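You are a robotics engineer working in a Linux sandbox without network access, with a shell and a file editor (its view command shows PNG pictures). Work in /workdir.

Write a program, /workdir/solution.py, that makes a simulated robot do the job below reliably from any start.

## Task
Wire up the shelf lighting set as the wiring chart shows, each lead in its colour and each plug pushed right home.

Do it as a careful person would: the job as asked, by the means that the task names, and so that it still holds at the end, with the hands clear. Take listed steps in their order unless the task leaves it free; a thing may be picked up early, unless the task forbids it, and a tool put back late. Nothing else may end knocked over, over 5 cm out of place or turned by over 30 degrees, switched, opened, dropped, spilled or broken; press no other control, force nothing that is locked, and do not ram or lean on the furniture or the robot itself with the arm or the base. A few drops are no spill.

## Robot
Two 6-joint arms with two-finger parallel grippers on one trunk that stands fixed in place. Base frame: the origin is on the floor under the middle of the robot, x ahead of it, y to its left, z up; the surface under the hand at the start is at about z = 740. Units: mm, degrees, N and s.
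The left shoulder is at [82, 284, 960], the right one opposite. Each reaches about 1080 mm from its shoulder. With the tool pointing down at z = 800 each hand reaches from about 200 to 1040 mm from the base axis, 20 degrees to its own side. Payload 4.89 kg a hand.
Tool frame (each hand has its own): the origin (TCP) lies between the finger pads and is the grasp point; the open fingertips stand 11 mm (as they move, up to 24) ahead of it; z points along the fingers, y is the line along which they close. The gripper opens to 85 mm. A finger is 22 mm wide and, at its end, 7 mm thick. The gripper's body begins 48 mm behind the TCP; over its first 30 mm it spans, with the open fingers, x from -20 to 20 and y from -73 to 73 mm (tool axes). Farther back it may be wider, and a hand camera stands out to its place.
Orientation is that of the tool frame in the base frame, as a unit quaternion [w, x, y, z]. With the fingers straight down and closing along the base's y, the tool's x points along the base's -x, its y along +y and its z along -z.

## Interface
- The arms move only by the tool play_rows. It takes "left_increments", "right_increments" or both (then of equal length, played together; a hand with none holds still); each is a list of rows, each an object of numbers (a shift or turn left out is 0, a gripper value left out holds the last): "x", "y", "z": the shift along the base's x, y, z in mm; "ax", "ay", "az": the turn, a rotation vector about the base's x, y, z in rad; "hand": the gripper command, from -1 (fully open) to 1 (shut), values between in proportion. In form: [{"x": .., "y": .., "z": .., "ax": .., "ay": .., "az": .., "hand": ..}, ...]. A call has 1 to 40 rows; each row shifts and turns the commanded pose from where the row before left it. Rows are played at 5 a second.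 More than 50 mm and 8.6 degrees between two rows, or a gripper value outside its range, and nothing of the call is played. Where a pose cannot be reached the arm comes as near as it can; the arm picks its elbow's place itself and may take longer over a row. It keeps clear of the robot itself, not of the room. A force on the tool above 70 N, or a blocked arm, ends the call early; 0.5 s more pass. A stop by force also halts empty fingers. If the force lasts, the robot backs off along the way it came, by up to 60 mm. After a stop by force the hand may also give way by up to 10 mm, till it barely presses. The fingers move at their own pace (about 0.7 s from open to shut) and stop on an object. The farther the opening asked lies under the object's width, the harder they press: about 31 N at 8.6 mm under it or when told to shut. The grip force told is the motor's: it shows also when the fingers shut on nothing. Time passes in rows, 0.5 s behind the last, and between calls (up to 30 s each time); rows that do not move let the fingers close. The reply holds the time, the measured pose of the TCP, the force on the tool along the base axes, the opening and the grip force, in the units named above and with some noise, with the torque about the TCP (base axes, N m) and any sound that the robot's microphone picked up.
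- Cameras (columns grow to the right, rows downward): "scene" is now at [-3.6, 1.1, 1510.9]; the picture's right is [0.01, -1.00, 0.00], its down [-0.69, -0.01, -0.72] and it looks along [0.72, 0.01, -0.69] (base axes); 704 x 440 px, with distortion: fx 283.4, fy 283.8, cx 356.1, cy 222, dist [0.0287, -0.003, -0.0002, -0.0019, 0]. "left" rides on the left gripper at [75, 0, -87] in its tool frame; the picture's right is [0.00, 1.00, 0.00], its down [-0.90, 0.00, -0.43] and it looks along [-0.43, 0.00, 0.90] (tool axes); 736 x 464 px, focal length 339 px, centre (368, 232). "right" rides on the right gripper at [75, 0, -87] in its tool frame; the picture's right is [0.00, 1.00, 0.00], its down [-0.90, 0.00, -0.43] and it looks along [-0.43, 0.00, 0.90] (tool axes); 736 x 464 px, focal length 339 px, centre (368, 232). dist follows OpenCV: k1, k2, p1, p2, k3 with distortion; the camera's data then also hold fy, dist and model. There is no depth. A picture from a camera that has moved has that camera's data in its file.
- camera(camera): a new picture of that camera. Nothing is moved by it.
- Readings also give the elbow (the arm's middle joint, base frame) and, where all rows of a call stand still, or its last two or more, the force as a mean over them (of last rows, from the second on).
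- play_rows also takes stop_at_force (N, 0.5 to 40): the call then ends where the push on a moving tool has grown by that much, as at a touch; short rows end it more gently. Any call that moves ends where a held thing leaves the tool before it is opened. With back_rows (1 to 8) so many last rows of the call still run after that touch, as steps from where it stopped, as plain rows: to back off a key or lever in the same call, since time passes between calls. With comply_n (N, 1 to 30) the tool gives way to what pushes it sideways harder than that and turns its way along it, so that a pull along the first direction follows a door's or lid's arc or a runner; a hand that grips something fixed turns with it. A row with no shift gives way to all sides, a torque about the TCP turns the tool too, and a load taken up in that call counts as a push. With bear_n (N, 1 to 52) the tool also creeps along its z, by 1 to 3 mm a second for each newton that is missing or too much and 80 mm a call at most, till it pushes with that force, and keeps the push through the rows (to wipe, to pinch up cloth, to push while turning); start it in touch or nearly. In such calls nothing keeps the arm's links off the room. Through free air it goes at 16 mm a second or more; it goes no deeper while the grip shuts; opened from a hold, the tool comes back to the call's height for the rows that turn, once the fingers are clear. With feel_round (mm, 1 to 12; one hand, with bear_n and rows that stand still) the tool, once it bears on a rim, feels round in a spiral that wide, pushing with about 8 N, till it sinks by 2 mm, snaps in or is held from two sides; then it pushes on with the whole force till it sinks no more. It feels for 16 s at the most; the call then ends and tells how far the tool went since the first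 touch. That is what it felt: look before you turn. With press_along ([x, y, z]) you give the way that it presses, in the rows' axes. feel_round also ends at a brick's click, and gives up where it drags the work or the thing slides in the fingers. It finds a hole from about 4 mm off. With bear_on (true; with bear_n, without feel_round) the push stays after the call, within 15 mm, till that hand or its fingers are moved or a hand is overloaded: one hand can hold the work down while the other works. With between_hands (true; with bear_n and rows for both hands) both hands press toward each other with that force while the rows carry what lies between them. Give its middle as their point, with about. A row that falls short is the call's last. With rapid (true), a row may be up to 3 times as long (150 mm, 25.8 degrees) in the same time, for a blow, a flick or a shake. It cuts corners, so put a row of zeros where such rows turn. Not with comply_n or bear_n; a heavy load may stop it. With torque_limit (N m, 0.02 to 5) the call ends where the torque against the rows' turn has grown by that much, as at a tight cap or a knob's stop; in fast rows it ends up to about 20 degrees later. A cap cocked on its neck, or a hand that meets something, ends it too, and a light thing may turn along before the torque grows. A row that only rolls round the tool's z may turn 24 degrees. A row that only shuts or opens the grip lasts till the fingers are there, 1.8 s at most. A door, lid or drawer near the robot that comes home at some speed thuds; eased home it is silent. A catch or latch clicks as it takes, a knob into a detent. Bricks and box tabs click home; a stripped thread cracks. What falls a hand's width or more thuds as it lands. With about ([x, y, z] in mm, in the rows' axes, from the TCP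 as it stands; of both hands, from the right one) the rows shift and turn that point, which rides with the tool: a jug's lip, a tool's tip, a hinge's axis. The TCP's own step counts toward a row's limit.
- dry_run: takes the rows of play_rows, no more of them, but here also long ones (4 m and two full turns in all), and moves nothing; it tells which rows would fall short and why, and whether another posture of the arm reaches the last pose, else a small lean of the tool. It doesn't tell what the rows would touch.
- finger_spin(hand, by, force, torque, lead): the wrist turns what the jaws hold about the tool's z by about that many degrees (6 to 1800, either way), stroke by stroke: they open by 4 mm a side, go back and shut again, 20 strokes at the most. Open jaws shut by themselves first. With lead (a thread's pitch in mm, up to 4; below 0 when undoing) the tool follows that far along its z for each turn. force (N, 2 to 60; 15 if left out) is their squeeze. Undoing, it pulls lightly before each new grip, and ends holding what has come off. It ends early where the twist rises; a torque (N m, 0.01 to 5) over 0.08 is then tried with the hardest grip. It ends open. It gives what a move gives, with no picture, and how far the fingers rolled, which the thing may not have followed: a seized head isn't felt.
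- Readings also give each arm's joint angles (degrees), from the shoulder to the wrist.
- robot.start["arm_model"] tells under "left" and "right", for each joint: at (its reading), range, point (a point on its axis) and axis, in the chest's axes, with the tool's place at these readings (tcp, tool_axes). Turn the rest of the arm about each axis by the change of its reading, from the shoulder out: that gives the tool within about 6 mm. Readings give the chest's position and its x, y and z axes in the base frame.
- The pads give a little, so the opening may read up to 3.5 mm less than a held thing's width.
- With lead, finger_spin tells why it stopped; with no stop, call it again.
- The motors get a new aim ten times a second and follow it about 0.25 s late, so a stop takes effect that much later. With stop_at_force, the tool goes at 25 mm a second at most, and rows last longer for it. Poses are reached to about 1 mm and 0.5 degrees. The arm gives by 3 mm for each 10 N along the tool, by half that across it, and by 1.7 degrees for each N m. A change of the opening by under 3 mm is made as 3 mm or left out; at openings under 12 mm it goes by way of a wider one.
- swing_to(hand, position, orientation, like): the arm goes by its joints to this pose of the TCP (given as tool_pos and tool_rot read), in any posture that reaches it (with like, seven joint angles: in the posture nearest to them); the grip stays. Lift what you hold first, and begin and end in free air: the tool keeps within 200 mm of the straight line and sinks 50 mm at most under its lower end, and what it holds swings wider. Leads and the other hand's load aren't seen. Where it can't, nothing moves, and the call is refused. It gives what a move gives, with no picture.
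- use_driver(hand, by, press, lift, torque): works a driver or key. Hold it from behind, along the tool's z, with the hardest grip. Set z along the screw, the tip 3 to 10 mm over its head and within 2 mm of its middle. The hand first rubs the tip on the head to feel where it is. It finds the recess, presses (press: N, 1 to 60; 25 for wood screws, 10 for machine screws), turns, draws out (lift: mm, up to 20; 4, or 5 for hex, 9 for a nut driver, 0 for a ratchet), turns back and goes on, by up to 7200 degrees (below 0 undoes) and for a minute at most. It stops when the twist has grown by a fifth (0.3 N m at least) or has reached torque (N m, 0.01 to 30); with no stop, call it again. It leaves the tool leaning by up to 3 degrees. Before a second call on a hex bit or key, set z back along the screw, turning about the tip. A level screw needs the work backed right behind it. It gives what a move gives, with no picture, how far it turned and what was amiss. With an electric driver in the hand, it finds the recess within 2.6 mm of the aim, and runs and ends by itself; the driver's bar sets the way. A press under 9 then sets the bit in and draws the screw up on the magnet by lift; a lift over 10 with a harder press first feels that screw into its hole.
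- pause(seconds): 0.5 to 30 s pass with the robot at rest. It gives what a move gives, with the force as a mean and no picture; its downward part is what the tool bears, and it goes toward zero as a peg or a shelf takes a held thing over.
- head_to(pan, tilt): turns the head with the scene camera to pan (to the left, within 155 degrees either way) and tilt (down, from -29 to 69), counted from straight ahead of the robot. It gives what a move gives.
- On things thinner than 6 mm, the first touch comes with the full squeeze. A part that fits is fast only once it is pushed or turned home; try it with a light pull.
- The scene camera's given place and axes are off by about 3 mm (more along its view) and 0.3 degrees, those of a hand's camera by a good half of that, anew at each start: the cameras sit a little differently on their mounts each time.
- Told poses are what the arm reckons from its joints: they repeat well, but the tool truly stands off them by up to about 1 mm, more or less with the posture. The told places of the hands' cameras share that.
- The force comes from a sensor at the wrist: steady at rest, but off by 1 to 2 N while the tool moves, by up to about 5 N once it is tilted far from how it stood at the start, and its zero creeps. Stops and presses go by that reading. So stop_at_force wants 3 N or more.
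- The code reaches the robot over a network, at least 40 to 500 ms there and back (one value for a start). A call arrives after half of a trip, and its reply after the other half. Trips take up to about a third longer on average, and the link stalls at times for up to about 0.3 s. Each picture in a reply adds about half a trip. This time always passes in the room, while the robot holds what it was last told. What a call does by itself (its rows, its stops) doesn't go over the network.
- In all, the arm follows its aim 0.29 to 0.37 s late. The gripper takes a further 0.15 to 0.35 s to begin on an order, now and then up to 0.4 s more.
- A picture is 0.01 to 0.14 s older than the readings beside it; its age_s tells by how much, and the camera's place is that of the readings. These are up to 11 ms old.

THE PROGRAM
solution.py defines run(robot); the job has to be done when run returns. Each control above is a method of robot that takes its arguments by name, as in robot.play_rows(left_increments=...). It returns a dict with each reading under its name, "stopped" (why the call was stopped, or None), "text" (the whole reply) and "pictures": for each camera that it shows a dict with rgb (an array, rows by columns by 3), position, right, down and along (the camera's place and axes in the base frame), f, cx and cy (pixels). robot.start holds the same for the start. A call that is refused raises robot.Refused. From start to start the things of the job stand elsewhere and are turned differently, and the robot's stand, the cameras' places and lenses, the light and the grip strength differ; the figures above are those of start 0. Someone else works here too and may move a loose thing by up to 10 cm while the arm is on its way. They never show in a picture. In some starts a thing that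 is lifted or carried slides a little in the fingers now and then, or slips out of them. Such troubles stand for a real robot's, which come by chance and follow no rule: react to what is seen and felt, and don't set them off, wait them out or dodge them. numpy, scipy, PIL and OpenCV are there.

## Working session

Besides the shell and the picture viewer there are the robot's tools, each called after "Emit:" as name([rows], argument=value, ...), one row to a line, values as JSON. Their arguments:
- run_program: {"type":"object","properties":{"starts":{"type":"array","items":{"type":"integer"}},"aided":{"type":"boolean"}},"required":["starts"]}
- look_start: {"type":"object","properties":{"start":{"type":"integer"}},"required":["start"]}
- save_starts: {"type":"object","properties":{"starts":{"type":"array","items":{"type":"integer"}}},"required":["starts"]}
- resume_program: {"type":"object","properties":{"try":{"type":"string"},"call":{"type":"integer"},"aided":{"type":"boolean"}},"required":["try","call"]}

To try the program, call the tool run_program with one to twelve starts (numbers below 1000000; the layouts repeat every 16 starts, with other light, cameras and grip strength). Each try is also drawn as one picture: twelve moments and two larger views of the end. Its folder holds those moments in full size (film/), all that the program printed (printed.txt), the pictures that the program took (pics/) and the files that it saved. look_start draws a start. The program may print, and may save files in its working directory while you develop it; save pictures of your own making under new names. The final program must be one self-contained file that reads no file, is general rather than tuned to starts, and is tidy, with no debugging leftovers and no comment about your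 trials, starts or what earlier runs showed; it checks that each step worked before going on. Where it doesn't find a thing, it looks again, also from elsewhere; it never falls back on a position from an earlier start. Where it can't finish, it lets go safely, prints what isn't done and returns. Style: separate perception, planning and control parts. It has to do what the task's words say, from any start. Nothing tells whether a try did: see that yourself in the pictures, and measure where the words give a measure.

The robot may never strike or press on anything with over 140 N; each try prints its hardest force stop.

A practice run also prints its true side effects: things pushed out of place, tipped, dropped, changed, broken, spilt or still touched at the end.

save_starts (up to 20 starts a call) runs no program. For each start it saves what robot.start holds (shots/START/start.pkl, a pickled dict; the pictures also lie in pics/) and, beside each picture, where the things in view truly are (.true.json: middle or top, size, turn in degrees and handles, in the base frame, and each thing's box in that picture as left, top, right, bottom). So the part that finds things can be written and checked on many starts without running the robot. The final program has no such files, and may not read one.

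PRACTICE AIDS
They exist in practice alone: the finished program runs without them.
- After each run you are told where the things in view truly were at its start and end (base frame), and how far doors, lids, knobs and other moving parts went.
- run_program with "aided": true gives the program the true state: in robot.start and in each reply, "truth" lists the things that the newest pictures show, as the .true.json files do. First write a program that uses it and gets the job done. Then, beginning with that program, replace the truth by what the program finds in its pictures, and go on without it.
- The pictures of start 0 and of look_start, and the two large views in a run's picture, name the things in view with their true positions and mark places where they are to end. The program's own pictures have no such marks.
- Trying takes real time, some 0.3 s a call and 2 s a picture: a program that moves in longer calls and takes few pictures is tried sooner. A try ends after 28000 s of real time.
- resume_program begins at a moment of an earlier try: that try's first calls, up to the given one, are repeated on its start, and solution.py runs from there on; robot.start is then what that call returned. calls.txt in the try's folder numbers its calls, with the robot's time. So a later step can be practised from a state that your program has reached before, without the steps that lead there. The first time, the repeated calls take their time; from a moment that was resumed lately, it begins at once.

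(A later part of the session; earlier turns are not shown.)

```bash
cd /workdir/dev; sed -n 1,330p src/30_lead_vision.py
```

```text
# ======================================================================================
# Perception: plugs and leads
# ======================================================================================

# Each lead's red, green and blue as multiples of the bench's.
LEAD_TINTS = {"red": (1.46, 0.68, 0.83), "yellow": (1.68, 1.78, 0.75),
              "blue": (0.52, 1.0, 2.3), "white": (1.8, 2.24, 2.85)}


@dataclass
class Bench:
    """The bench top with the row of boxes on it; extent is [front x, right y, left y]."""
    z: float
    row: Row
    extent: np.ndarray = None

    def margin(self, points):
        """How far points lie inside the front and side edges."""
        if self.extent is None:
            return np.full(np.shape(points)[:-1], np.inf)
        x, y = points[..., 0], points[..., 1]
        return np.minimum(x - self.extent[0], np.minimum(y - self.extent[1], self.extent[2] - y))


class Look:
    """A view split into how much each lead colour covers each pixel."""

    def __init__(self, view, bench):
        self.view = view
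        height, width = view.rgb.shape[:2]
        floor = view.on_plane(grid(np.arange(0, height, 2), np.arange(0, width, 2))[..., ::-1], bench.z * UP, UP)
        ahead = (view.depth(floor) > 0) & (bench.row.gap(floor) > 1) & (bench.margin(floor) > 2)
        self.gripper = view.gripper_mask()
        self.on_bench = np.kron(ahead, np.ones((2, 2), bool))[:height, :width] & ~self.gripper
        rgb = cv2.GaussianBlur(view.rgb.astype(np.float32), (0, 0), 0.6) + 4
        pixels = rgb[::3, ::3][self.on_bench[::3, ::3]]
        brown = pixels[(pixels[:, 0] > 1.25 * pixels[:, 2]) & (pixels[:, 0] < 2.4 * pixels[:, 2])]
        relative = rgb / np.median(brown if len(brown) > 50 else rgb.reshape(-1, 3), axis=0)
        red, blue = np.log(relative[..., 0] / relative[..., 1]), np.log(relative[..., 2] / relative[..., 1])
        self.brightness = relative[..., 1]
        self.wood = np.hypot(red, blue) < 0.13
        cool = blue - red
        near_blue = cv2.dilate((cool > 0.9).astype(np.uint8), np.ones((5, 5), np.uint8)) > 0
        near_blue &= (self.brightness < 1.4) | (cool > 0.9)
        kinds = {"red": (red > 0.03) & (red > -1.2 * blue) & (cool < 0.1), "yellow": (blue < -0.03) & (red <= -1.2 * blue),
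                 "blue": (cool > 0) & near_blue, "white": (cool > 0) & ~near_blue}
        self.cover = {}
        for colour, tint in LEAD_TINTS.items():
            wood, lead = np.moveaxis(relative @ np.linalg.pinv(np.array([(1, 1, 1), tint], np.float32)), -1, 0)
            share = lead / np.maximum(lead + np.maximum(wood, 0), 1e-3)
            self.cover[colour] = (np.clip((share - 0.08) / 0.72, 0, 1) * kinds[colour]).astype(np.float32)
        self.anything = np.minimum(sum(self.cover.values()), 1)

    def telling(self, colour):
        """Where the picture can tell this colour from what lies behind it."""
        return self.on_bench if colour == "white" else ~self.gripper


@dataclass(eq=False)
class Plug:
    """A plug: the middle of its body and the way its pin points; socket is where it is seated."""
    colour: str
    centre: np.ndarray
    heading: float
    pitch: float = 0.0
    roll: float = 0.0
    doubt: float = 0.0
    socket: Socket = None

    @property
    def axes(self):
        return frame(self.heading, self.pitch, self.roll)

    def along(self, distance):
        return self.centre + distance * self.axes[:, 0]

    @property
    def width(self):
        """Its body's width from side to side, which grows as it stands on an edge."""
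        return BODY_WIDTH + (BODY_DIAGONAL - BODY_WIDTH) * abs(math.sin(math.radians(2 * self.roll)))

    @property
    def tail(self):
        return self.along(-BODY_LENGTH / 2 - BOOT_LENGTH)

    @property
    def tip(self):
        return self.along(BODY_LENGTH / 2 + PIN_LENGTH[self.colour])


def seated_plug(socket, row):
    return Plug(socket.colour, socket.point - BODY_LENGTH / 2 * row.inward, row.heading, socket=socket)


def plug_parts(colour):
    """Points on the plug's three convex parts (body, boot and pin), in its own axes."""
    def circle(x, radius):
        angles = np.arange(16) * math.pi / 8
        return np.c_[np.full(16, x), radius * np.cos(angles), radius * np.sin(angles)]

    half, bevel = BODY_LENGTH / 2, 2.2
    rounds = np.array([d for d in itertools.product((0, 1), repeat=3) if any(d)], float)
    corner = np.array([half, BODY_WIDTH / 2, BODY_WIDTH / 2]) - bevel + bevel * rounds / np.linalg.norm(rounds, axis=1)[:, None]
    tip, radius = half + PIN_LENGTH[colour], PIN_RADIUS[colour]
    return (np.vstack([corner * signs for signs in itertools.product((-1, 1), repeat=3)]),
            np.vstack([circle(-half, 4.2), circle(-half - BOOT_LENGTH, 3.0)]),
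            np.vstack([circle(half, radius), circle(tip - 0.5 * radius, radius), circle(tip, 0.5 * radius)]))


PLUG_PARTS = {colour: plug_parts(colour) for colour in COLOURS}


def plug_hulls(view, plug):
    """Each part's outline in a picture: (its corners in the plug's axes, their pixels)."""
    hulls, axes = [], plug.axes
    for points in PLUG_PARTS[plug.colour]:
        uv = view.project(plug.centre + points @ axes.T)
        order = cv2.convexHull(uv.astype(np.float32), returnPoints=False).ravel()
        hulls.append((points[order], uv[order]))
    return hulls


def plug_mask(view, plug, grow=0):
    mask = np.zeros(view.rgb.shape[:2], np.uint8)
    for _, uv in plug_hulls(view, plug):
        cv2.fillConvexPoly(mask, (uv * 16).round().astype(np.int32), 1, shift=4)
    return cv2.dilate(mask, np.ones((2 * grow + 1,) * 2, np.uint8)) > 0


def plug_outline(view, plug):
    """Points round the plug's silhouette: in its own axes, their outward normals in the picture,
    and the number of the part that each belongs to."""
    hulls, found = plug_hulls(view, plug), []
    sides = []
    for _, uv in hulls:
        edges = np.roll(uv, -1, 0) - uv
        lengths = np.maximum(np.linalg.norm(edges, axis=1), 1e-9)
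        sides.append((lengths, np.c_[edges[:, 1], -edges[:, 0]] / lengths[:, None]))
    scale = view.focal / view.depth(plug.centre)
    for k, ((points, uv), (lengths, normals)) in enumerate(zip(hulls, sides)):
        run = np.r_[0, np.cumsum(lengths)]
        stops = np.arange(0, run[-1], 1.3 * scale)
        index = np.minimum(np.searchsorted(run, stops, "right") - 1, len(uv) - 1)
        share = ((stops - run[index]) / lengths[index])[:, None]
        local = points[index] * (1 - share) + np.roll(points, -1, 0)[index] * share
        pixels = uv[index] * (1 - share) + np.roll(uv, -1, 0)[index] * share
        keep = local[:, 0] > -BODY_LENGTH / 2 - BOOT_LENGTH + 1
        for j, (_, other) in enumerate(hulls):
            if j != k:
                keep &= (pixels @ sides[j][1].T - (other * sides[j][1]).sum(1)).max(1) > 0.8 * scale
        found.append((local[keep], normals[index][keep], np.full(keep.sum(), k)))
    return [np.concatenate(column) for column in zip(*found)]


def outline_misses(look, plug, reach, telling):
    """Per outline point, how far outward (mm) the picture's edge lies; NaN where none is in reach.
    Also gives the points, their normals, and whether the picture can tell and shows the plug there."""
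    view = look.view
    local, normals, parts = plug_outline(view, plug)
    scale = view.focal / view.depth(plug.centre)
    steps = np.linspace(-reach, reach, 25)
    pixels = view.project(plug.centre + local @ plug.axes.T)
    uv = pixels[:, None] + normals[:, None] * (steps * scale)[:, None]
    pin = parts == 2
    cover = np.where(pin[:, None], sample(look.cover["white"], uv), sample(look.cover[plug.colour], uv))
    beyond = pixels + normals * 0.8 * scale
    usable = np.where(pin, sample(telling["white"], beyond), sample(telling[plug.colour], beyond)) > 0.99
    falls = (cover[:, :-1] >= 0.5) & (cover[:, 1:] < 0.5)
    places = steps[:-1] + (steps[1] - steps[0]) * (cover[:, :-1] - 0.5) / np.maximum(cover[:, :-1] - cover[:, 1:], 1e-6)
    nearest = np.where(falls, np.abs(places), np.inf).argmin(1)
    misses = np.where(falls.any(1) & usable, places[np.arange(len(places)), nearest], np.nan)
    filled = sample(look.anything, pixels - normals * 1.1 * scale) > 0.4
    return misses, local, normals / scale, usable, filled


def moved_plug(plug, change):
    """The plug shifted along its level axes (forward, left, up) and turned (heading, pitch, roll)."""
    return Plug(plug.colour, plug.centre + frame(plug.heading) @ change[:3], plug.heading + change[3],
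                plug.pitch + change[4], plug.roll + change[5])


def fit_plug(looks, guess, leeway, starts=(0,)):
    """Fits the plug's shape to its outline in these looks. leeway is how far the guess may be off,
    as for moved_plug; starts are forward shifts to begin from. Gives the plug and
    the share of its outline that the pictures bear out."""
    leeway, results = np.asarray(leeway, float), []
    telling = [{c: look.telling(c).astype(np.float32) for c in {"white", guess.colour}} for look in looks]
    for forward in starts:
        change = np.array([forward, 0, 0, 0, 0, 0], float)
        for reach in (5.0, 4.0, 3.0, 2.2, 1.6, 1.3, 1.2, 1.2):
            plug = moved_plug(guess, change)
            nudged = [moved_plug(guess, change + 0.1 * unit) for unit in np.eye(6)]
            placings = [(p.centre, p.axes.T) for p in [plug] + nudged]
            normal, right, tally = np.diag(leeway ** -2), -change / leeway ** 2, np.zeros(3)
            for look, tells in zip(looks, telling):
                misses, local, normals, usable, filled = outline_misses(look, plug, reach, tells)
                seen = ~np.isnan(misses)
                uv = look.view.project(np.array([centre + local[seen] @ axes for centre, axes in placings]))
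                jacobian = ((uv[1:] - uv[0]) * normals[seen]).sum(-1).T / 0.1
                weight = (1 + (misses[seen] / (0.35 * reach)) ** 2) ** -2 / 0.55 ** 2
                normal = normal + (jacobian.T * weight) @ jacobian
                right = right + (jacobian.T * weight) @ misses[seen]
                tally += (np.abs(misses[seen]) < 0.7).sum(), (usable & ~filled).sum(), usable.sum()
            change = change + np.linalg.solve(normal, right)
        results.append(((tally[0] - tally[1]) / max(tally[2], 25), change))
    quality, change = max(results, key=lambda r: r[0] - 0.004 * ((r[1] / leeway) ** 2).sum())
    return moved_plug(guess, change), float(quality)


def locate_plug(looks, guess):
    """The plug near a guess, whether it lies flat, on its edge or on top of cords; and the fit's quality."""
    leeway = (6, 4, 3, 8, 6, 10)
    best = fit_plug(looks, guess, leeway, starts=(0, 4, -4, 9, -9, 14, -14))
    for up, roll in ((2.5, 45), (2, 22), (2, -22), (7, 0), (9, 45), (14, 0), (15, 45)):
        if best[1] < 0.85:
            other = fit_plug(looks, moved_plug(guess, np.array([0, 0, up, 0, 0, roll])), leeway, starts=(0, 6, -6))
            best = other if other[1] > best[1] + 0.04 else best
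    return best


def held_plug(view, expected):
    """The plug between the pads, which may have slid or swung from where it is expected, and how
    sharp its outline stands out (0 to 1). Goes by edges, as the hand's shadow dulls the colours."""
    local, normals, parts = plug_outline(view, expected)
    telling = (parts < 2) & ((np.abs(normals[:, 1]) > 0.6) | (local[:, 0] < -BODY_LENGTH / 2 - 1))
    cord = np.array([(-BODY_LENGTH / 2 - BOOT_LENGTH - 2, side * CORD_RADIUS, 0) for side in (-1, 1)])
    local, normals = np.vstack([local[telling], cord]), np.vstack([normals[telling], [(1, 0), (1, 0)]])
    logs = np.log(cv2.GaussianBlur(view.rgb.astype(np.float32), (0, 0), 0.7) + 10)
    inner = np.array(list(itertools.product(np.linspace(-10, 11, 6), (-3, 0, 3), (BODY_WIDTH / 2,))))
    own = colour_likeness(view.rgb, expected.colour)
    slides = grid(np.arange(-14, 14.1, 0.5), np.arange(-6, 6.1, 1.5)).reshape(-1, 2)
    best = (-np.inf,)
    for pitch in np.arange(-24, 24.1, 3):
        centres = expected.centre + slides @ frame(expected.heading).T[[0, 2]]
        axes = frame(expected.heading, expected.pitch + pitch)
        uv = view.project(centres[:, None] + local @ axes.T)
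        contrast = np.linalg.norm(sample(logs, uv + 1.2 * normals) - sample(logs, uv - 1.2 * normals), axis=-1)
        sharpness = (contrast / (contrast + 0.3)).mean(1) * sample(own, view.project(centres[:, None] + inner @ axes.T)).mean(1)
        scores = sharpness - 0.012 * np.sqrt((slides ** 2).sum(1) + (pitch / 3) ** 2)
        k = scores.argmax()
        best = max(best, (scores[k], sharpness[k], *slides[k], pitch))
    _, sharpness, forward, up, pitch = best
    return moved_plug(expected, np.array([forward, 0, up, 0, pitch, 0])), float(sharpness)


def colour_likeness(rgb, colour):
    """Per pixel, from 0 to 1, whether it could show this colour of lead, lit or in shadow."""
    red, green, blue = np.moveaxis(np.log(cv2.GaussianBlur(rgb.astype(np.float32), (0, 0), 1.0) + 6), -1, 0)
    margins = {"red": red - green - 0.45, "yellow": np.minimum(green - blue - 0.4, 0.5 - red + green), "blue": blue - red - 0.3,
               "white": np.minimum(0.3 - np.abs(red - blue), green - np.median(green) + 0.4)}
    return np.clip(0.5 + margins[colour] / 0.3, 0, 1)


def cord_offset(look, colour, place, heading):
    """How far to the left of a place a cord runs along this heading with nothing beside it, or None."""
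    asides = np.arange(-18, 18.1, 0.5)
    offsets = grid(np.arange(-9, 9.1, 1.5), asides)
    uv = look.view.project(place + offsets @ frame(heading).T[:2])
    own, anything = sample(look.cover[colour], uv).mean(0), sample(look.anything, uv).mean(0)
    ridge = np.convolve(own, np.ones(9) / 9, "same") - 0.025 * np.abs(asides)
    k = ridge.argmax()
    beside = (np.abs(asides - asides[k]) > 4.5) & (np.abs(asides - asides[k]) < 8)
    return float(asides[k]) if ridge[k] > 0.35 and anything[beside].mean() < 0.35 else None


def cord_room(look):
    """Per pixel, how deep it lies inside any lead's silhouette (pixels); large where it can't be told."""
    mask = (look.anything > 0.4) | look.gripper | (~look.on_bench & ~look.wood)
    fine = cv2.resize(np.where(mask, np.maximum(look.anything, 0.6), look.anything), None, fx=2, fy=2) > 0.45
    return cv2.resize(cv2.distanceTransform(fine.astype(np.uint8), cv2.DIST_L2, 3), mask.shape[::-1]) / 2


def things_round(looks, plug, bench):
    """Points in the core of other cords and plugs round a plug, higher than that of a cord lying flat."""
    spread = np.arange(-34, 34.1, 1.25)
    local = np.stack(np.meshgrid(spread, spread, np.arange(1.05, 42, 1.25), indexing="ij"), -1)
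    points = np.array([plug.centre[0], plug.centre[1], bench.z]) + local @ frame(plug.heading).T
    depth, foreign = np.inf, False
    for look in looks:
        view = look.view
        uv = view.project(points)
        depth = np.minimum(depth, sample(cord_room(look), uv, 50) * view.depth(points) / view.focal)
        plain = (look.anything > 0.5) & look.on_bench & ~plug_mask(view, plug, 2)
        foreign = foreign | (sample(plain.astype(np.float32), uv) > 0.5)
    core = depth > np.clip(ndimage.maximum_filter(depth, 5) - 0.6, 0.9, 1.35)
    return points[foreign & core & (local[..., 2] > 2)]


def plug_pattern(colour):
    """Places round a plug seen from above: on its body, on its boot, on its pin, and off it."""
    def patch(xs, ys):
        return np.array(list(itertools.product(xs, ys)), float)

    tip = BODY_LENGTH / 2 + PIN_LENGTH[colour]
    return (patch(np.linspace(-11.5, 11.5, 7), (-4.8, -2.4, 0, 2.4, 4.8)),
            np.vstack([patch((-16, -19), (-2, 2)), patch((-22, -25), (0,))]),
            patch(np.linspace(17, tip - 2, 3), (0,)),
            np.vstack([patch((-9, -3, 3, 9), (-11.5, 11.5)), patch((18, 21), (-7.5, -5.5, 5.5, 7.5)),
                       patch((-19, -22, -26), (-7, 7)), patch((tip + 3.5, tip + 7), (-1.5, 1.5))]))


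def plugs_in_look(look, colour, bench, ys):
    """Likely loose plugs of one colour between two y values, each with its doubt."""
    xs = np.arange(bench.extent[0] - 30, bench.row.middle[0] + 30)
    ys = np.arange(ys[0] - 45, ys[1] + 45)
    places = np.dstack([grid(xs, ys), np.full((len(xs), len(ys)), bench.z + BODY_WIDTH / 2 + 0.5)])
    uv = look.view.project(places)
    own, metal, anything = (sample(layer, uv) for layer in (look.cover[colour], look.cover["white"], look.anything))
    told = sample(look.telling(colour).astype(np.float32), uv)
    if colour == "white":
        own = own * np.clip((sample(look.brightness, uv) - 0.7) / 0.3, 0, 1)
    present = np.maximum(own * (0.35 + 0.65 * told), 0.55 * (anything - own))
    on_cost, pin_cost = -np.log(0.04 + 0.96 * present), -np.log(0.15 + 0.85 * np.maximum(metal, 0.5 * anything))
    off_cost = -np.log(1 - 0.8 * own * told)
    solid = (cv2.blur(own * told, (9, 9)) > 0.55) & (cv2.blur(np.minimum(anything, 1), (9, 9)) > 0.85)
    solid &= (bench.row.gap(places) > 4) & (bench.margin(places) > -5)
    solid[:40], solid[-30:], solid[:, :45], solid[:, -45:] = False, False, False, False
    cells = np.argwhere(solid[::2, ::2]) * 2.0
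    if not len(cells):
        return []
    body, boot, pin, off = plug_pattern(colour)

    def doubts(middles, headings):
        turn = np.radians(headings)[..., None]
        total = 0
        for pattern, cost, weight in ((body, on_cost, 0.5), (boot, on_cost, 0.6), (pin, pin_cost, 0.8), (off, off_cost, 0.5)):
            x = middles[..., :1] + np.cos(turn) * pattern[:, 0] - np.sin(turn) * pattern[:, 1]
            y = middles[..., 1:] + np.sin(turn) * pattern[:, 0] + np.cos(turn) * pattern[:, 1]
```

```bash
cd /workdir/dev; sed -n 331,604p src/30_lead_vision.py
```

```text
            total = total + weight * sample(cost.astype(np.float32), np.stack([y, x], -1)).sum(-1)
        return total

    headings = np.arange(0, 360, 10.0)
    table = doubts(cells[:, None], headings[None])
    fine = np.array(list(itertools.product((-1, 0, 1), (-1, 0, 1), (-5, -2.5, 0, 2.5, 5))))
    plugs = []
    while table.min() < 20 and len(plugs) < 12:
        k, j = np.unravel_index(table.argmin(), table.shape)
        tries = doubts(cells[k] + fine[:, :2], headings[j] + fine[:, 2])
        best = fine[tries.argmin()]
        centre = np.r_[cells[k] + best[:2] + [xs[0], ys[0]], bench.z + BODY_WIDTH / 2]
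        plugs.append(Plug(colour, centre, wrap(headings[j] + best[2]), doubt=float(tries.min())))
        offsets = (cells - cells[k]) @ frame(headings[j])[:2, :2]
        table[(np.abs(offsets[:, 0]) < 20) & (np.abs(offsets[:, 1]) < 9)] = np.inf
    return plugs


def overlapping(first, second):
    offset = (second.centre - first.centre) @ frame(first.heading)
    return abs(offset[0]) < 20 and abs(offset[1]) < 9


class BenchMap:
    """The bench in front of the boxes seen from above, one pixel a millimetre."""

    def __init__(self, looks, bench):
        middle = bench.row.middle
        self.looks, self.bench = looks, bench
        self.origin = np.array([middle[0] - 400, middle[1] - 700])
        cells = grid(np.arange(420.0), np.arange(1400.0)) + self.origin
        self.places = np.dstack([cells, np.full(cells.shape[:2], bench.z + CORD_RADIUS + 1)])
        self.cover = {colour: np.zeros(cells.shape[:2], np.float32) for colour in COLOURS}
        self.wood, self.seen = np.zeros(cells.shape[:2], bool), np.zeros(cells.shape[:2], bool)
        self.stations = np.array([look.view.place[1] for look in looks])
        nearest = np.abs(cells[0, :, 1, None] - self.stations).min(1)
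        self.strips = []
        for look, station in zip(looks, self.stations):
            columns = np.flatnonzero(np.abs(cells[0, :, 1] - station) < nearest + 5)
            strip = np.s_[:, columns[0]:columns[-1] + 1]
            self.strips.append(cells[0, columns[[0, -1]], 1])
            uv = look.view.project(self.places[strip])
            seen = sample((~look.gripper).astype(np.float32), uv) > 0.99
            self.seen[strip] |= seen
            self.wood[strip] |= seen & (sample(look.wood.astype(np.float32), uv) > 0.5)
            for colour in COLOURS:
                cover = sample(look.cover[colour], uv) * seen
                if colour == "white":
                    cover *= np.clip((sample(look.brightness, uv) - 0.8) / 0.4, 0, 1)
                self.cover[colour][strip] = np.maximum(self.cover[colour][strip], cover)
        self.known = self.seen & (bench.row.gap(self.places) > 1) & (bench.margin(self.places) > 0)
        for colour in COLOURS:
            self.cover[colour] *= self.known
        self.anything = np.minimum(sum(self.cover.values()), 1)

    def pixels(self, points):
        return (np.asarray(points)[..., :2] - self.origin)[..., ::-1]

    def at(self, layer, points, outside=0):
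        return sample(layer, self.pixels(points), outside)

    def others(self, lead):
        """Where anything but this lead lies."""
        cord, plugs = np.zeros((2,) + self.anything.shape, np.uint8)
        cv2.polylines(cord, [self.pixels(path).round().astype(np.int32) for path in lead.paths], False, 1, 7)
        for end in lead.ends:
            cv2.polylines(plugs, [self.pixels([end.tail, end.tip]).round().astype(np.int32)], False, 1, 16)
        foreign = cv2.blur(self.anything - self.cover[lead.colour], (3, 3)) > 0.6
        return self.anything * np.maximum(1 - cord, foreign) * (1 - plugs)

    def looks_at(self, point):
        """The looks, the nearest to a point first."""
        return [self.looks[k] for k in np.argsort(np.abs(self.stations - point[1]))]

    def bench_extent(self):
        """[front x, right y, left y] of the wooden top, as far as it was seen."""
        rows = np.flatnonzero(self.wood[:, 400:1000].mean(1) > 0.5)
        front = rows[0] if len(rows) else 100
        columns = np.flatnonzero(self.wood[front:front + 250].mean(0) > 0.4)
        sides = columns[[0, -1]] if len(columns) else np.array([0, 1399])
        return np.r_[self.origin[0] + front, self.origin[1] + sides]

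    def plugs(self, colour, seated):
        """Likely loose plugs of one colour, the surest first."""
        found = [plug for look, (low, high) in zip(self.looks, self.strips)
                 for plug in plugs_in_look(look, colour, self.bench, (low - 10, high + 10))]
        kept = []
        for plug in sorted(found, key=lambda p: p.doubt):
            if not any(overlapping(other, plug) for other in kept + seated):
                kept.append(plug)
        for plug in kept[:12]:
            if colour == "white" and plug.doubt > 1:
                plug.doubt += 10 * max(0.65 - self.outline_quality(plug), 0)
        return sorted(kept, key=lambda p: p.doubt)

    def outline_quality(self, plug):
        """How well two looks bear out a plug's outline; a knot of cords passes for a plug in one only."""
        guesses = (moved_plug(plug, np.array([0, 0, up, 0, 0, roll])) for up, roll in ((0, 0), (2.5, 45), (8, 0)))
        return max(fit_plug(self.looks_at(plug.centre)[:2], guess, (4, 3, 3, 6, 6, 10))[1] for guess in guesses)

    def shows_seated(self, plug):
        """Whether the nearest look shows this plug standing out of its socket."""
        look = self.looks_at(plug.centre)[0]
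        points = plug.centre + np.array(list(itertools.product(np.linspace(-13, 1, 5), (-3, 0, 3), (0,)))) @ plug.axes.T
        uv = look.view.project(np.vstack([points, plug.along(-17), plug.along(-21)]))
        return bool(sample(look.cover[plug.colour], uv).mean() > 0.4 and sample(look.anything, uv).mean() > 0.85)

    def standoff(self, plug):
        """How far off its socket the nearest look shows a seated plug; NaN if it can't tell."""
        seen, quality = fit_plug(self.looks_at(plug.centre)[:1], plug, (6, 1.5, 0.5, 4, 1, 3), starts=(0, -5, -10))
        return float((plug.centre - seen.centre) @ self.bench.row.inward) if quality > 0.45 else math.nan


class Trace:
    """Follows a cord from a plug along all smooth ways that the map allows, for its whole length."""
    STEP = 6.0
    TURNS = np.radians([-26, -16, -9, -4, 0, 4, 9, 16, 26])
    TURN_COSTS = np.array([4.0, 1.7, 0.6, 0.12, 0, 0.12, 0.6, 1.7, 4.0])
    BEAM = 600
    LENGTH_SPREAD = 6.0

    def __init__(self, bench_map, costs, plug):
        self.origin = bench_map.origin
        start = cord_start(bench_map, plug)
        across = np.array([-2, -1, 0, 1, 2.0])
        points = np.repeat(start + across[:, None] * direction(plug.heading + 90)[:2], 5, 0)
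        angles = np.radians(plug.heading + 180 + np.tile(across * 6, 5))
        totals = 0.1 * (np.repeat(across, 5) ** 2 + np.tile(across, 5) ** 2)
        self.steps = [(points, angles, totals, None)]
        for _ in range(round((CORD_LENGTH + 4 * self.LENGTH_SPREAD) / self.STEP)):
            angles = (angles[:, None] + self.TURNS).ravel()
            parents = np.repeat(np.arange(len(points)), len(self.TURNS))
            stride = self.STEP * np.c_[np.cos(angles), np.sin(angles)]
            points = points[parents] + stride
            totals = (totals[:, None] + self.TURN_COSTS).ravel() + bench_map.at(
                costs, np.array([points, points - stride / 2]), 1.5).sum(0)
            order = np.argsort(totals)[:4 * self.BEAM]
            cells = np.c_[points[order] / 1.6, angles[order] % (2 * math.pi) / 0.12].astype(np.int64) % 4096
            keep = order[np.sort(np.unique(cells @ [1 << 24, 1 << 12, 1], return_index=True)[1])[:self.BEAM]]
            points, angles, totals = points[keep], angles[keep], totals[keep]
            self.steps.append((points, angles, totals, parents[keep]))

    def path(self, step, index):
        points = []
        for places, _, _, parents in self.steps[step::-1]:
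            points.append(places[index])
            index = None if parents is None else parents[index]
        return np.array(points[::-1])

    def open_end(self):
        """(cost, path) of the best way of the cord's full length, wherever it ends."""
        step = round(CORD_LENGTH / self.STEP)
        return float(self.steps[step][2][0]), self.path(step, 0)

    def to(self, bench_map, plug):
        """(cost, path) of the best way that ends in this plug's boot."""
        goal, best = cord_start(bench_map, plug), (np.inf, 0, 0)
        for step in range(len(self.steps) - 10, len(self.steps)):
            points, angles, totals, _ = self.steps[step]
            ahead, aside = ((goal - points) @ frame(plug.heading)[:2, :2]).T
            costs = (totals + (aside / 3) ** 2 + (np.maximum(np.abs(ahead) - self.STEP / 2, 0) / 2) ** 2
                     + (wrap(np.degrees(angles) - plug.heading) / 18) ** 2
                     + ((step * self.STEP + ahead - CORD_LENGTH) / self.LENGTH_SPREAD) ** 2)
            best = min(best, (float(costs.min()), step, int(costs.argmin())))
        return best[0], self.path(*best[1:])


def cord_start(bench_map, plug):
    """Where the map shows the end of a plug's boot."""
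    if plug.socket is None:
        return plug.tail[:2]
    view = bench_map.looks_at(plug.centre)[0].view
    return view.on_plane(view.project(plug.tail), bench_map.places[0, 0], UP)[:2]


def cord_costs(bench_map, colour):
    """Per pixel, the cost of laying a cord of this colour over it."""
    own = cv2.GaussianBlur(bench_map.cover[colour], (0, 0), 0.8)
    hidden = cv2.GaussianBlur(np.maximum(bench_map.anything - bench_map.cover[colour], 0.7 * ~bench_map.known), (0, 0), 1.0)
    return -np.log(np.clip(own / 0.8 + 0.6 * hidden, 0.1, 1)).astype(np.float32)


@dataclass(eq=False)
class Lead:
    """A lead with its one or two found ends and the cord's way from each of them. sureness is by
    how much any other pairing of these ends fits worse."""
    colour: str
    ends: list
    paths: list
    sureness: float = 0.0

    @property
    def sure(self):
        return len(self.ends) == 2 and self.sureness > 15

    def path_from(self, end):
        return self.paths[self.ends.index(end)] if end in self.ends else self.paths[0][::-1]

    def both_ends(self):
        """Its two plugs; one that wasn't found is guessed from the path, with endless doubt."""
        if len(self.ends) == 2:
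            return self.ends
        path = self.paths[0]
        heading = heading_of(path[-1] - path[-4])
        centre = np.r_[path[-1], BENCH_Z + BODY_WIDTH / 2] + (BODY_LENGTH / 2 + BOOT_LENGTH) * direction(heading)
        return self.ends + [Plug(self.colour, centre, heading, doubt=np.inf)]

    def note_move(self, end, moved):
        self.ends[self.ends.index(end)] = moved


UNTRACED_COST = 45.0            # a cord can't be followed through a tangle, so that says little
OPEN_END_COST = 28.0
LOST_LEAD_COST = 150.0


def stray_cost(plug):
    """The cost of leaving a plug out of all leads."""
    return np.inf if plug.socket is not None else max(0.0, 48 - 6 * plug.doubt)


def pair_ends(ends, free, costs, count):
    """The best ways to make up to count leads of the free ends, as (cost, pairs), the best first. costs
    has (i, j) for two ends and (i, i) for a lead whose other end wasn't found."""
    if not count or not free:
        return [(LOST_LEAD_COST * count + sum(stray_cost(ends[k]) for k in free), [])]
    first, rest = free[0], free[1:]
    ways = [(total + stray_cost(ends[first]), pairs) for total, pairs in pair_ends(ends, rest, costs, count)]
    for other in free:
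        if (first, other) in costs:
            ways += [(total + costs[first, other], [(first, other)] + pairs)
                     for total, pairs in pair_ends(ends, [k for k in rest if k != other], costs, count - 1)]
    return sorted(ways, key=lambda way: way[0])[:60]


def known_pairs(ends, earlier):
    """{(i, j): sureness} of the earlier leads that were sure and whose ends still lie where they lay."""
    def index_of(old):
        distances = [np.linalg.norm(end.centre - old.centre) + abs(wrap(end.heading - old.heading)) / 2
                     if end.socket is old.socket else np.inf for end in ends]
        return int(np.argmin(distances)) if min(distances, default=np.inf) < 22 else None

    known = {}
    for lead in earlier:
        pair = {index_of(end) for end in lead.ends}
        if lead.sure and len(pair - {None}) == 2 and not any(pair & set(other) for other in known):
            known[tuple(sorted(pair))] = lead.sureness
    return known


def find_leads(bench_map, colour, count, started, seated, earlier):
    """The count unfinished leads of one colour, of which these started ends are seated. Leads that
    haven't moved keep their pairing; the rest is paired by the cords and by what is left over."""
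    loose = bench_map.plugs(colour, seated)
    wanted = 2 * count - len(started)
    ends = started + loose[:wanted] + [plug for plug in loose[wanted:wanted + 3] if plug.doubt < 14]
    chosen = known_pairs(ends, [lead for lead in earlier if lead.colour == colour])
    free = [k for k in range(len(ends)) if not any(k in pair for pair in chosen)]
    layer = cord_costs(bench_map, colour)
    traces = [Trace(bench_map, layer, end) for end in ends]
    open_ends = [trace.open_end() for trace in traces]
    costs = {(k, k): open_ends[k][0] + ends[k].doubt + OPEN_END_COST for k in free}
    paths = {(k, k): [open_ends[k][1]] for k in free}
    for i, j in list(chosen) + [(i, j) for i, j in itertools.combinations(free, 2) if ends[j].socket is None]:
        (there, path), (back, back_path) = traces[i].to(bench_map, ends[j]), traces[j].to(bench_map, ends[i])
        path = path if there <= back else back_path[::-1]
        traced = min(there, back) < max(open_ends[i][0], open_ends[j][0]) + UNTRACED_COST
        paths[i, j] = [path, path[::-1]] if traced else [open_ends[i][1], open_ends[j][1]]
        if np.linalg.norm(ends[i].tail - ends[j].tail) < CORD_LENGTH + 25:
            costs[i, j] = min(there, back, UNTRACED_COST) + ends[i].doubt + ends[j].doubt
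    ways = pair_ends(ends, free, costs, max(count - len(chosen), 0))
    for pair in ways[0][1]:
        chosen[pair] = next((total for total, pairs in ways if pair not in pairs), ways[-1][0]) - ways[0][0]
    return [Lead(colour, [ends[k] for k in sorted(set(pair))], paths[pair], sureness) for pair, sureness in chosen.items()]
```

```bash
cd /workdir/dev; cat src/40_planning.py
```

```text
# ======================================================================================
# Planning: which sockets belong together, where to look from and how to grip
# ======================================================================================

def name_sockets(row):
    """Names the row's sockets as the chart does, and tells whether they make up the whole set."""
    def sockets(colour, on_controller):
        return [s for s in row.sockets if s.colour == colour and s.on_controller == on_controller]

    letters = read_letters([light.glyph for light in sockets("white", False)]) or []
    groups = [(sockets("white", False), [f"LIGHT {letter}" for letter in letters]),
              (sockets("white", True), [f"channel {k + 1}" for k in range(len(LETTERS))])]
    for colour, (inner, outer) in COLOURED_WIRING.items():
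        groups += [(sockets(colour, True), [inner]), (sockets(colour, False), [outer])]
    for group, names in groups:
        for socket, name in zip(group, names):
            socket.name = name
    return all(names and len(group) == len(names) for group, names in groups)


def wiring(row, chart):
    """The pairs of sockets to be joined, each with the controller's first."""
    named = {socket.name: socket for socket in row.sockets}
    names = [(f"channel {k + 1}", f"LIGHT {letter}") for k, letter in enumerate(chart)] + list(COLOURED_WIRING.values())
    return [(named[inner], named[outer]) for inner, outer in names]


def side_of(hand):
    return 1 if hand == "left" else -1


def other_hand(hand):
    return HANDS[hand == "left"]


def hands_for(point):
    """Both hands, the nearer first."""
    return HANDS if point[1] > 0 else HANDS[::-1]


def parking(hand):
    return Pose(np.array([540.0, 580.0 * side_of(hand), BENCH_Z + 280]), 0.0, 0.0)


def socket_search_poses(shift):
    """Pairs of poses from which the hands' cameras look ahead along the bench, stretch by stretch."""
    return [{hand: Pose(np.array([840.0, first - 160 * k, BENCH_Z + 144]) + shift, 0, 45)
             for hand, first in zip(HANDS, (600, -40))} for k in range(4)]


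def chart_poses(row):
    """Poses from which a hand's camera may see the chart behind the boxes, the likeliest first."""
    return [Pose.for_camera(row.middle + offset, 0, 56.6) for offset in
            ((-135, -20, 211), (-135, -100, 200), (-165, 60, 230), (-135, -220, 211), (-135, 180, 211), (-230, -40, 250))]


def survey_poses(row, aside):
    """Pairs of poses from which the hands' cameras look down on the whole bench, strip by strip."""
    def pose(hand, strip):
        place = row.middle + [-115, aside + side_of(hand) * (70 + 145 * strip), 0]
        return Pose.for_camera([*place[:2], BENCH_Z + 280], 90 * side_of(hand), -12)

    return [{"left": pose("left", 3 - k), "right": pose("right", k)} for k in range(4)]


def close_up_plan(arms, first_hand, plug, bench):
    """A hand and poses from which its camera sees a plug from both sides and from behind, or None."""
    def first_in_reach(hand, heading, choices):
        for offsets in choices:
            places = plug.centre + np.array(offsets) @ frame(heading).T[:2]
            poses = [Pose.for_camera([*place[:2], bench.z + 190], heading, 0) for place in places]
            if all(min(bench.row.gap(place), bench.row.gap(pose.point)) > -20 and arms[hand].reaches(pose)
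                   for place, pose in zip(places, poses)):
                return poses
        return None

    pairs = [[(back, left), (back, right)] for back in (-15, -50) for left, right in ((80, -80), (20, -130), (130, -20))]
    for turn, hand in itertools.product((0, 30, -30, 60, -60, 90, -90), (first_hand, other_hand(first_hand))):
        heading = wrap(plug.heading + turn)
        sides = abs(heading) <= WIDEST_HEADING and first_in_reach(hand, heading, pairs)
        behind = sides and first_in_reach(hand, heading, [[(back, 0)] for back in (-140, -100, -75)])
        if behind:
            return hand, sides + behind
    return None


def finger_thickness(height):
    """How far a finger and its links stand out from its pad's face, at a height over its tip."""
    return np.interp(height, (3, 8, 33, 44, 70), (7.5, 13.5, 17, 33, 45))


def clears_boxes(pose, opening, bench):
    """Whether the fingers, their links and the camera keep off the boxes."""
    corners = [(x * (PAD_HALF_WIDTH if height < 44 else 20), y * (opening / 2 + finger_thickness(height)), TIP_SHUT - height)
               for height in (0, 8, 20, 33, 44, 52, 60, 70) for x in (-1, 1) for y in (-1, 1)]
    corners += list(CAMERA_MOUNT + 20 * np.array(list(itertools.product((-1, 1), repeat=3))))
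    points = pose.point + np.array(corners) @ pose.axes.T
    return bool(np.all((bench.row.gap(points) > 1.5) | (points[:, 2] > bench.z + BOX_HEIGHT)))


def clears_seated(pose, opening, seated):
    """Whether the fingers keep off the plugs that are already in."""
    distances, radii = np.array([(-21, 5.5), (-16, 5.5), (-7, 8.5), (0, 8.5), (7, 8.5)]).T
    for plug in seated:
        x, y, z = ((plug.along(distances[:, None]) - pose.point) @ pose.axes).T
        if np.any((np.abs(x) < PAD_HALF_WIDTH + radii) & (np.abs(y) < opening / 2 + finger_thickness(TIP_SHUT - z + radii) + radii)):
            return False
    return True


def in_the_way(pose, opening, points):
    """How many of these points the pads would pinch against the plug, and how much of them the
    fingertips would have to press down."""
    local = (points - pose.point) @ pose.axes
    height, aside = TIP_SHUT - local[:, 2], np.abs(local[:, 1])
    alongside = (np.abs(local[:, 0]) < PAD_HALF_WIDTH) & (aside > BODY_WIDTH / 2)
    pinched = alongside & (aside < opening / 2 + 0.7) & (height > -0.5)
    pressed = alongside & ~pinched & (aside < opening / 2 + finger_thickness(height) + 1)
    return int(pinched.sum()), float(np.clip(height[pressed] + 2.5, 0, 8).sum() / 8)


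def tips_pose(place, heading, tilt, lowest):
    """The pose with the fingertips' front corners over a place and their lowest at a height."""
    sine, cosine = math.sin(math.radians(tilt)), math.cos(math.radians(tilt))
    point = place - (TIP_SHUT * sine + PAD_HALF_WIDTH * cosine) * direction(heading)
    return Pose(np.array([point[0], point[1], lowest + TIP_SHUT * cosine + PAD_HALF_WIDTH * abs(sine)]), heading, tilt)


@dataclass
class Hold:
    """How a plug sits between the pads: its middle in the tool's axes, and by how much the tool
    leans forward when the plug is level."""
    colour: str
    centre: np.ndarray
    tilt: float

    @staticmethod
    def of(plug, pose):
        return Hold(plug.colour, (plug.centre - pose.point) @ pose.axes * [1, 0, 1], pose.tilt - plug.pitch)

    def plug_at(self, pose):
        return Plug(self.colour, pose.point + pose.axes @ self.centre, pose.heading, pose.tilt - self.tilt)

    def pose_for(self, centre, heading):
        return Pose(centre - tool_axes(heading, self.tilt) @ self.centre, heading, self.tilt)

    def at_socket(self, point, row, depth):
        """The pose with the pin's tip so deep in a socket; below 0 it is still outside."""
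        return self.pose_for(point + (depth - BODY_LENGTH / 2 - PIN_LENGTH[self.colour]) * row.inward, row.heading)


@dataclass
class Grasp:
    """back_out is how far the plug must be drawn back from under a cord before it is lifted."""
    hand: str
    pose: Pose
    opening: float
    back_out: float
    cost: float


def plug_grasp(plug, hand, tilt, things, seated, bench, daring):
    """The best grip across a plug's body that takes nothing else along, or None. The more daring,
    the more cord may lie in the fingers' way."""
    local = (things - plug.centre) @ frame(plug.heading)
    over_pin = (local[:, 0] > 4) & (local[:, 0] < BODY_LENGTH / 2 + PIN_LENGTH[plug.colour]) & (np.abs(local[:, 1]) < 5)
    back_out = 30.0 * (np.sum(over_pin & (local[:, 2] > np.where(local[:, 0] > 10, 2, 9))) > 3)
    grasps = []
    for setback, play, deep in itertools.product((5.5, 3.0, 9.0, 13.0), (9.0, 3.5), (True, False)):
        lowest = max(plug.centre[2] - BODY_WIDTH / 2, bench.z) + (2.0 if deep else 4.8)
        pose = tips_pose(plug.along(BODY_LENGTH / 2 - setback), plug.heading, tilt + plug.pitch, lowest)
        opening = plug.width + play
        pinched, pressed = in_the_way(pose, opening, things)
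        if (pinched <= 25 * (1 + daring) and pressed <= 110 * (1 + daring) and clears_boxes(pose, opening, bench)
                and clears_seated(pose, opening, seated)):
            cost = (pinched + pressed * (1 if deep else 0.3) + 0.7 * abs(setback - 5.5) + 2 * (not deep) + 1.5 * (play < 6)
                    + 0.5 * (tilt - 13))
            grasps.append(Grasp(hand, pose, opening, back_out, cost))
    return min(grasps, key=lambda grasp: grasp.cost, default=None)


def servings(arms, plug, socket, bench):
    """Yields each (hand, tilt) with which a plug can be picked up and, given a socket, pushed home."""
    if abs(plug.heading) > WIDEST_HEADING:
        return
    middle = plug.centre if socket is None else (plug.centre + socket.point) / 2
    for tilt, hand in itertools.product((13, 19, 25, 30), hands_for(middle)):
        pose = tips_pose(plug.along(8), plug.heading, tilt, bench.z + 3)
        poses = [pose, pose.shifted(60 * UP)]
        if socket is not None:
            poses.append(Hold.of(plug, pose).at_socket(socket.point, bench.row, PIN_LENGTH[plug.colour] + 6))
        if clears_boxes(pose, BODY_WIDTH + 4, bench) and all(map(arms[hand].reaches, poses)):
            yield hand, tilt


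def rake_plan(arms, plug, seated, bench):
    """The hand and the pose whose fingertips touch the top of a plug that lies too near the boxes, or None."""
    for tilt, hand in itertools.product((-6, -3, 0, 3), hands_for(plug.centre)):
        lean = (BOX_HEIGHT - BODY_WIDTH) * math.tan(math.radians(max(-tilt, 0)))
        room = bench.row.gap(plug.centre) - 1.5 - lean
        pose = tips_pose(plug.centre + min(room, 17) * bench.row.inward, bench.row.heading, tilt, bench.z + BODY_WIDTH)
        if room > (BODY_WIDTH / 2 if tilt < 0 else 0) and clears_seated(pose, 8, seated) and arms[hand].reaches(pose):
            return hand, pose
    return None


def pressing_plan(arms, plug):
    """The hand and the pose to grip a plug that stands in its socket, even if partly out; or None."""
    for tilt, hand in itertools.product((13, 22, 30), hands_for(plug.centre)):
        pose = tips_pose(plug.along(BODY_LENGTH / 2 - 11), plug.heading, tilt, plug.centre[2] - 4)
        if arms[hand].reaches(pose.shifted(15 * direction(plug.heading))):
            return hand, pose
    return None


def crowding(bench_map, others, centres, headings, length=24, width=14):
    """The share of the room round plugs lying so that other things take up."""
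    pattern = grid(np.linspace(-length, length, 17), np.linspace(-width, width, 13)).reshape(-1, 2)
    turn = np.radians(np.asarray(headings, float))[..., None]
    offsets = np.stack([np.cos(turn) * pattern[:, 0] - np.sin(turn) * pattern[:, 1],
                        np.sin(turn) * pattern[:, 0] + np.cos(turn) * pattern[:, 1]], -1)
    return bench_map.at(others, np.asarray(centres)[..., None, :2] + offsets, 1).mean(-1)


def good_place(points, bench):
    """Whether a plug may be left there: clear of the boxes, of what is plugged in and of the edges."""
    return (bench.row.gap(points) > 75) & (bench.margin(points) > 40)


def resting_place(arms, hand, bench_map, task, near):
    """Where a hand may lay a plug down, close to a point, so that it can go to its socket from there."""
    bench = bench_map.bench
    cells = grid(np.arange(-120, 121, 12.0), np.arange(-300, 301, 12.0)).reshape(-1, 2) + near[:2]
    cells = np.c_[cells, np.full(len(cells), bench.z + BODY_WIDTH / 2)]
    cells = cells[good_place(cells, bench)]
    if task.far_end.socket is not None:
        cells = cells[np.linalg.norm(cells - task.far_end.tail, axis=1) < CORD_LENGTH - 110]
    heading = float(np.clip(task.plug.heading, -80, 80))
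    costs = (600 * crowding(bench_map, bench_map.others(task.lead), cells, heading, 30, 22)
             + 0.15 * np.linalg.norm(cells - near, axis=1))
    for cell in cells[np.argsort(costs)[:150]]:
        plug = Plug(task.plug.colour, cell, heading)
        if (all(arms[hand].reaches(tips_pose(cell, heading, tilt, bench.z)) for tilt in (13, 30))
                and any(servings(arms, plug, task.socket, bench))):
            return plug
    return None


def drawings_out(bench_map, task, seated):
    """Places to take a lead's first plug to before it goes in, so that the trailing one comes out from
    under the other leads and won't have to be led back round their cords. Each is given as (cost,
    plug there), the best first; the plug is None for going straight to the socket."""
    bench, trailing = bench_map.bench, task.far_end
    if trailing.socket is not None:
        return [(0.0, None)]
    side = 1 if task.plug.centre[1] > trailing.centre[1] else -1
    start, goal = side * trailing.centre[1], side * task.far_socket.point[1]
    cords = [side * plug.centre[1] for plug in seated if side * plug.centre[1] > start - 20]
    path, others = task.lead.path_from(trailing), bench_map.others(task.lead)
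    x = float(np.clip(trailing.centre[0], bench.row.middle[0] - 200, bench.row.middle[0] - 130))
    options = []
    for k, y in enumerate(max(start, side * task.socket.point[1] - CORD_LENGTH + 5) + np.arange(0, 500, 10.0)):
        pulled = y - start
        along = path[np.abs(path[:, 1] - side * y).argmin(), 0] if pulled > 20 else trailing.centre[0]
        landing = np.array([x + (along - x) * math.exp(-pulled / CORD_LENGTH), side * y, bench.z])
        place = np.array([x, side * (y + CORD_LENGTH + 35), bench.z])
        crowd = crowding(bench_map, others, landing, 90 if pulled else trailing.heading, 22, 11 + pulled / 25)
        cost = 900 * crowd + 0.6 * max(55 - bench.row.gap(landing), 0) + 120 * any(y - 35 < cord < goal for cord in cords)
        cost += 20 + 0.08 * pulled + 40 * any(y - 35 < cord for cord in cords) if pulled else 100 * (crowd > 0.035)
        if not k or bench.margin(place) > 0:
            options.append((float(cost), Plug(task.plug.colour, place, 90.0 * side) if k else None))
    return sorted(options, key=lambda option: option[0])


@dataclass
class Pick:
    """A grasp; whether its hand reaches the socket too, and where it first draws the lead out to."""
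    grasp: Grasp
    direct: bool
    via: Plug = None


def pick_plan(arms, bench_map, task, plug, things, seated, daring):
    """The best way to pick up a task's plug, now that it has been seen from close by; or None."""
    bench = bench_map.bench
    direct = list(servings(arms, plug, task.socket, bench))
    drawings = drawings_out(bench_map, task, seated) if direct else [(0.0, None)]
    plans = []
    for hand, tilt in direct or servings(arms, plug, None, bench):
        grasp = plug_grasp(plug, hand, tilt, things, seated, bench, daring)
        if grasp is not None:
            hold = Hold.of(plug, grasp.pose)
            cost, via = next((cost, via) for cost, via in drawings
                             if via is None or arms[hand].reaches(hold.pose_for(via.centre + 60 * UP, via.heading)))
            plans.append((grasp.cost + 0.4 * cost, Pick(grasp, bool(direct), via)))
    return min(plans, key=lambda plan: plan[0], default=(0, None))[1]


@dataclass
class Tow:
    """Pulling a plug to a free place by its cord: the cord's point, the grip there and the last pose."""
    hand: str
    place: np.ndarray
    pose: Pose
    last: Pose


TOW_OPENING = 15.0


def tow_plan(arms, bench_map, task, seated, shunned, daring):
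    """The best way to pull a plug into the open, gripping the cord away from shunned places; or None.
    The more daring, the more crowded the cord may lie and the more cords like it it may have met."""
    bench, others, own = bench_map.bench, bench_map.others(task.lead), bench_map.cover[task.lead.colour]
    path = task.lead.path_from(task.plug)
    path = np.c_[ndimage.uniform_filter1d(path, 3, axis=0, mode="nearest"), np.full(len(path), bench.z + CORD_RADIUS)]
    found = np.isfinite(task.plug.doubt)
    alike = crowding(bench_map, others * own * (task.lead.colour == "white"), path, 0, 9, 9)
    mix_ups = np.cumsum(alike) if found else np.cumsum(alike[::-1])[::-1]
    options = []
    for k in range(3 if found else 12, len(path) - 14):
        place, away = path[k], heading_of(path[k + 2] - path[k - 2])
        length = k * Trace.STEP + BODY_LENGTH / 2 + BOOT_LENGTH
        bend = abs(wrap(heading_of(path[k + 2] - path[k]) - heading_of(path[k] - path[k - 2])))
        beside = crowding(bench_map, others, place, away, 14, 15)
        if (beside > 0.06 * (1 + daring) or mix_ups[k] > 1.5 * (1 + daring) or bend > 25 or bench.margin(place) < 8
                or any(np.linalg.norm(place - p) < 25 for p in shunned) or bench_map.at(own, path[k - 2:k + 3]).mean() < 0.4):
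            continue
        turns, further = np.moveaxis(grid(np.arange(-90, 91, 15.0), np.arange(0, 161, 20.0)).reshape(-1, 2), -1, 0)
        ways = np.array([direction(away + turn) for turn in turns])
        landings, ends = place + further[:, None] * ways, place + (further + length)[:, None] * ways
        fine = good_place(landings, bench) & (bench.row.gap(ends) > 75) & (bench.margin(ends) > 5)
        if task.far_end.socket is not None:
            fine &= np.linalg.norm(ends - task.far_end.tail, axis=1) < CORD_LENGTH - k * Trace.STEP - 30
        costs = (500 * beside + 40 * mix_ups[k] + 0.15 * length + 0.1 * further + 0.1 * np.abs(turns)
                 + 300 * crowding(bench_map, others, landings, away + turns)
                 + np.maximum(np.abs(wrap(away + turns + 180)) - 115, 0))
        options += [(costs[j], place, away, turns[j], landings[j], ends[j]) for j in np.flatnonzero(fine)]
    for _, place, away, turn, landing, end in sorted(options, key=lambda option: option[0])[:150]:
        heading = min((wrap(away), wrap(away + 180)), key=abs)
        if not any(servings(arms, Plug(task.plug.colour, landing + 4.5 * UP, wrap(away + turn + 180)), None, bench)):
            continue
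        for tilt, hand in itertools.product((0, 10), hands_for(place)):
            pose = tips_pose(place + PAD_HALF_WIDTH * direction(heading), heading, tilt, bench.z + 0.5)
            last = Pose(pose.point + end - place, float(np.clip(heading + turn, -150, 150)), tilt)
            if (clears_boxes(pose, TOW_OPENING, bench) and clears_seated(pose, TOW_OPENING, seated)
                    and arms[hand].reaches(pose) and arms[hand].reaches(last)):
                return Tow(hand, place, pose, last)
    return None


@dataclass
class Task:
    """A loose plug and its socket, with the lead's other end and that one's socket."""
    lead: Lead
    plug: Plug
    socket: Socket
    far_end: Plug
    far_socket: Socket
    rank: float = 0.0


def open_tasks(bench_map, leads, pairs, seated):
    """What may be done next, ranked: a begun lead is finished first; the rest go from right to left
    along the controller, so that no lead has to be led back round a finished one. While a begun
    lead's other end is in doubt, others of its colour wait, lest they be mixed up."""
    taken, row, tasks = [plug.socket for plug in seated], bench_map.bench.row, []
    in_doubt = {lead.colour for lead in leads if lead.ends[0].socket is not None and not lead.sure}
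    for lead in leads:
        ends = lead.both_ends()
        fixed = next((end for end in ends if end.socket is not None), None)
        if fixed is None:
            ends = sorted(ends, key=lambda end: end.centre[1])
            free = [pair for pair in pairs if pair[0].colour == lead.colour and not set(pair) & set(taken)]
            pair = min(free, key=lambda pair: pair[0].point[1])
            sockets = sorted(pair, key=lambda socket: socket.point[1])
            rank = pair[0].point[1] - row.middle[1] + 100 * (lead.colour != "white") + 1500 * (lead.colour in in_doubt)
        else:
            pair = next(pair for pair in pairs if fixed.socket in pair)
            sockets = [fixed.socket if end is fixed else pair[pair[0] is fixed.socket] for end in ends]
            rank = -800.0
        others = bench_map.others(lead)
        for own, far in ((0, 1), (1, 0)):
            plug = ends[own]
            if plug.socket is None:
                cost = (40 * sockets[own].on_controller + 0.1 * row.gap(plug.centre) + 3 * min(plug.doubt, 20)
                        + 250 * crowding(bench_map, others, plug.centre, plug.heading, 20, 11) + 4 * max(12 - lead.sureness, 0))
                tasks.append(Task(lead, plug, sockets[own], ends[far], sockets[far], rank + float(cost)))
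    return tasks
```

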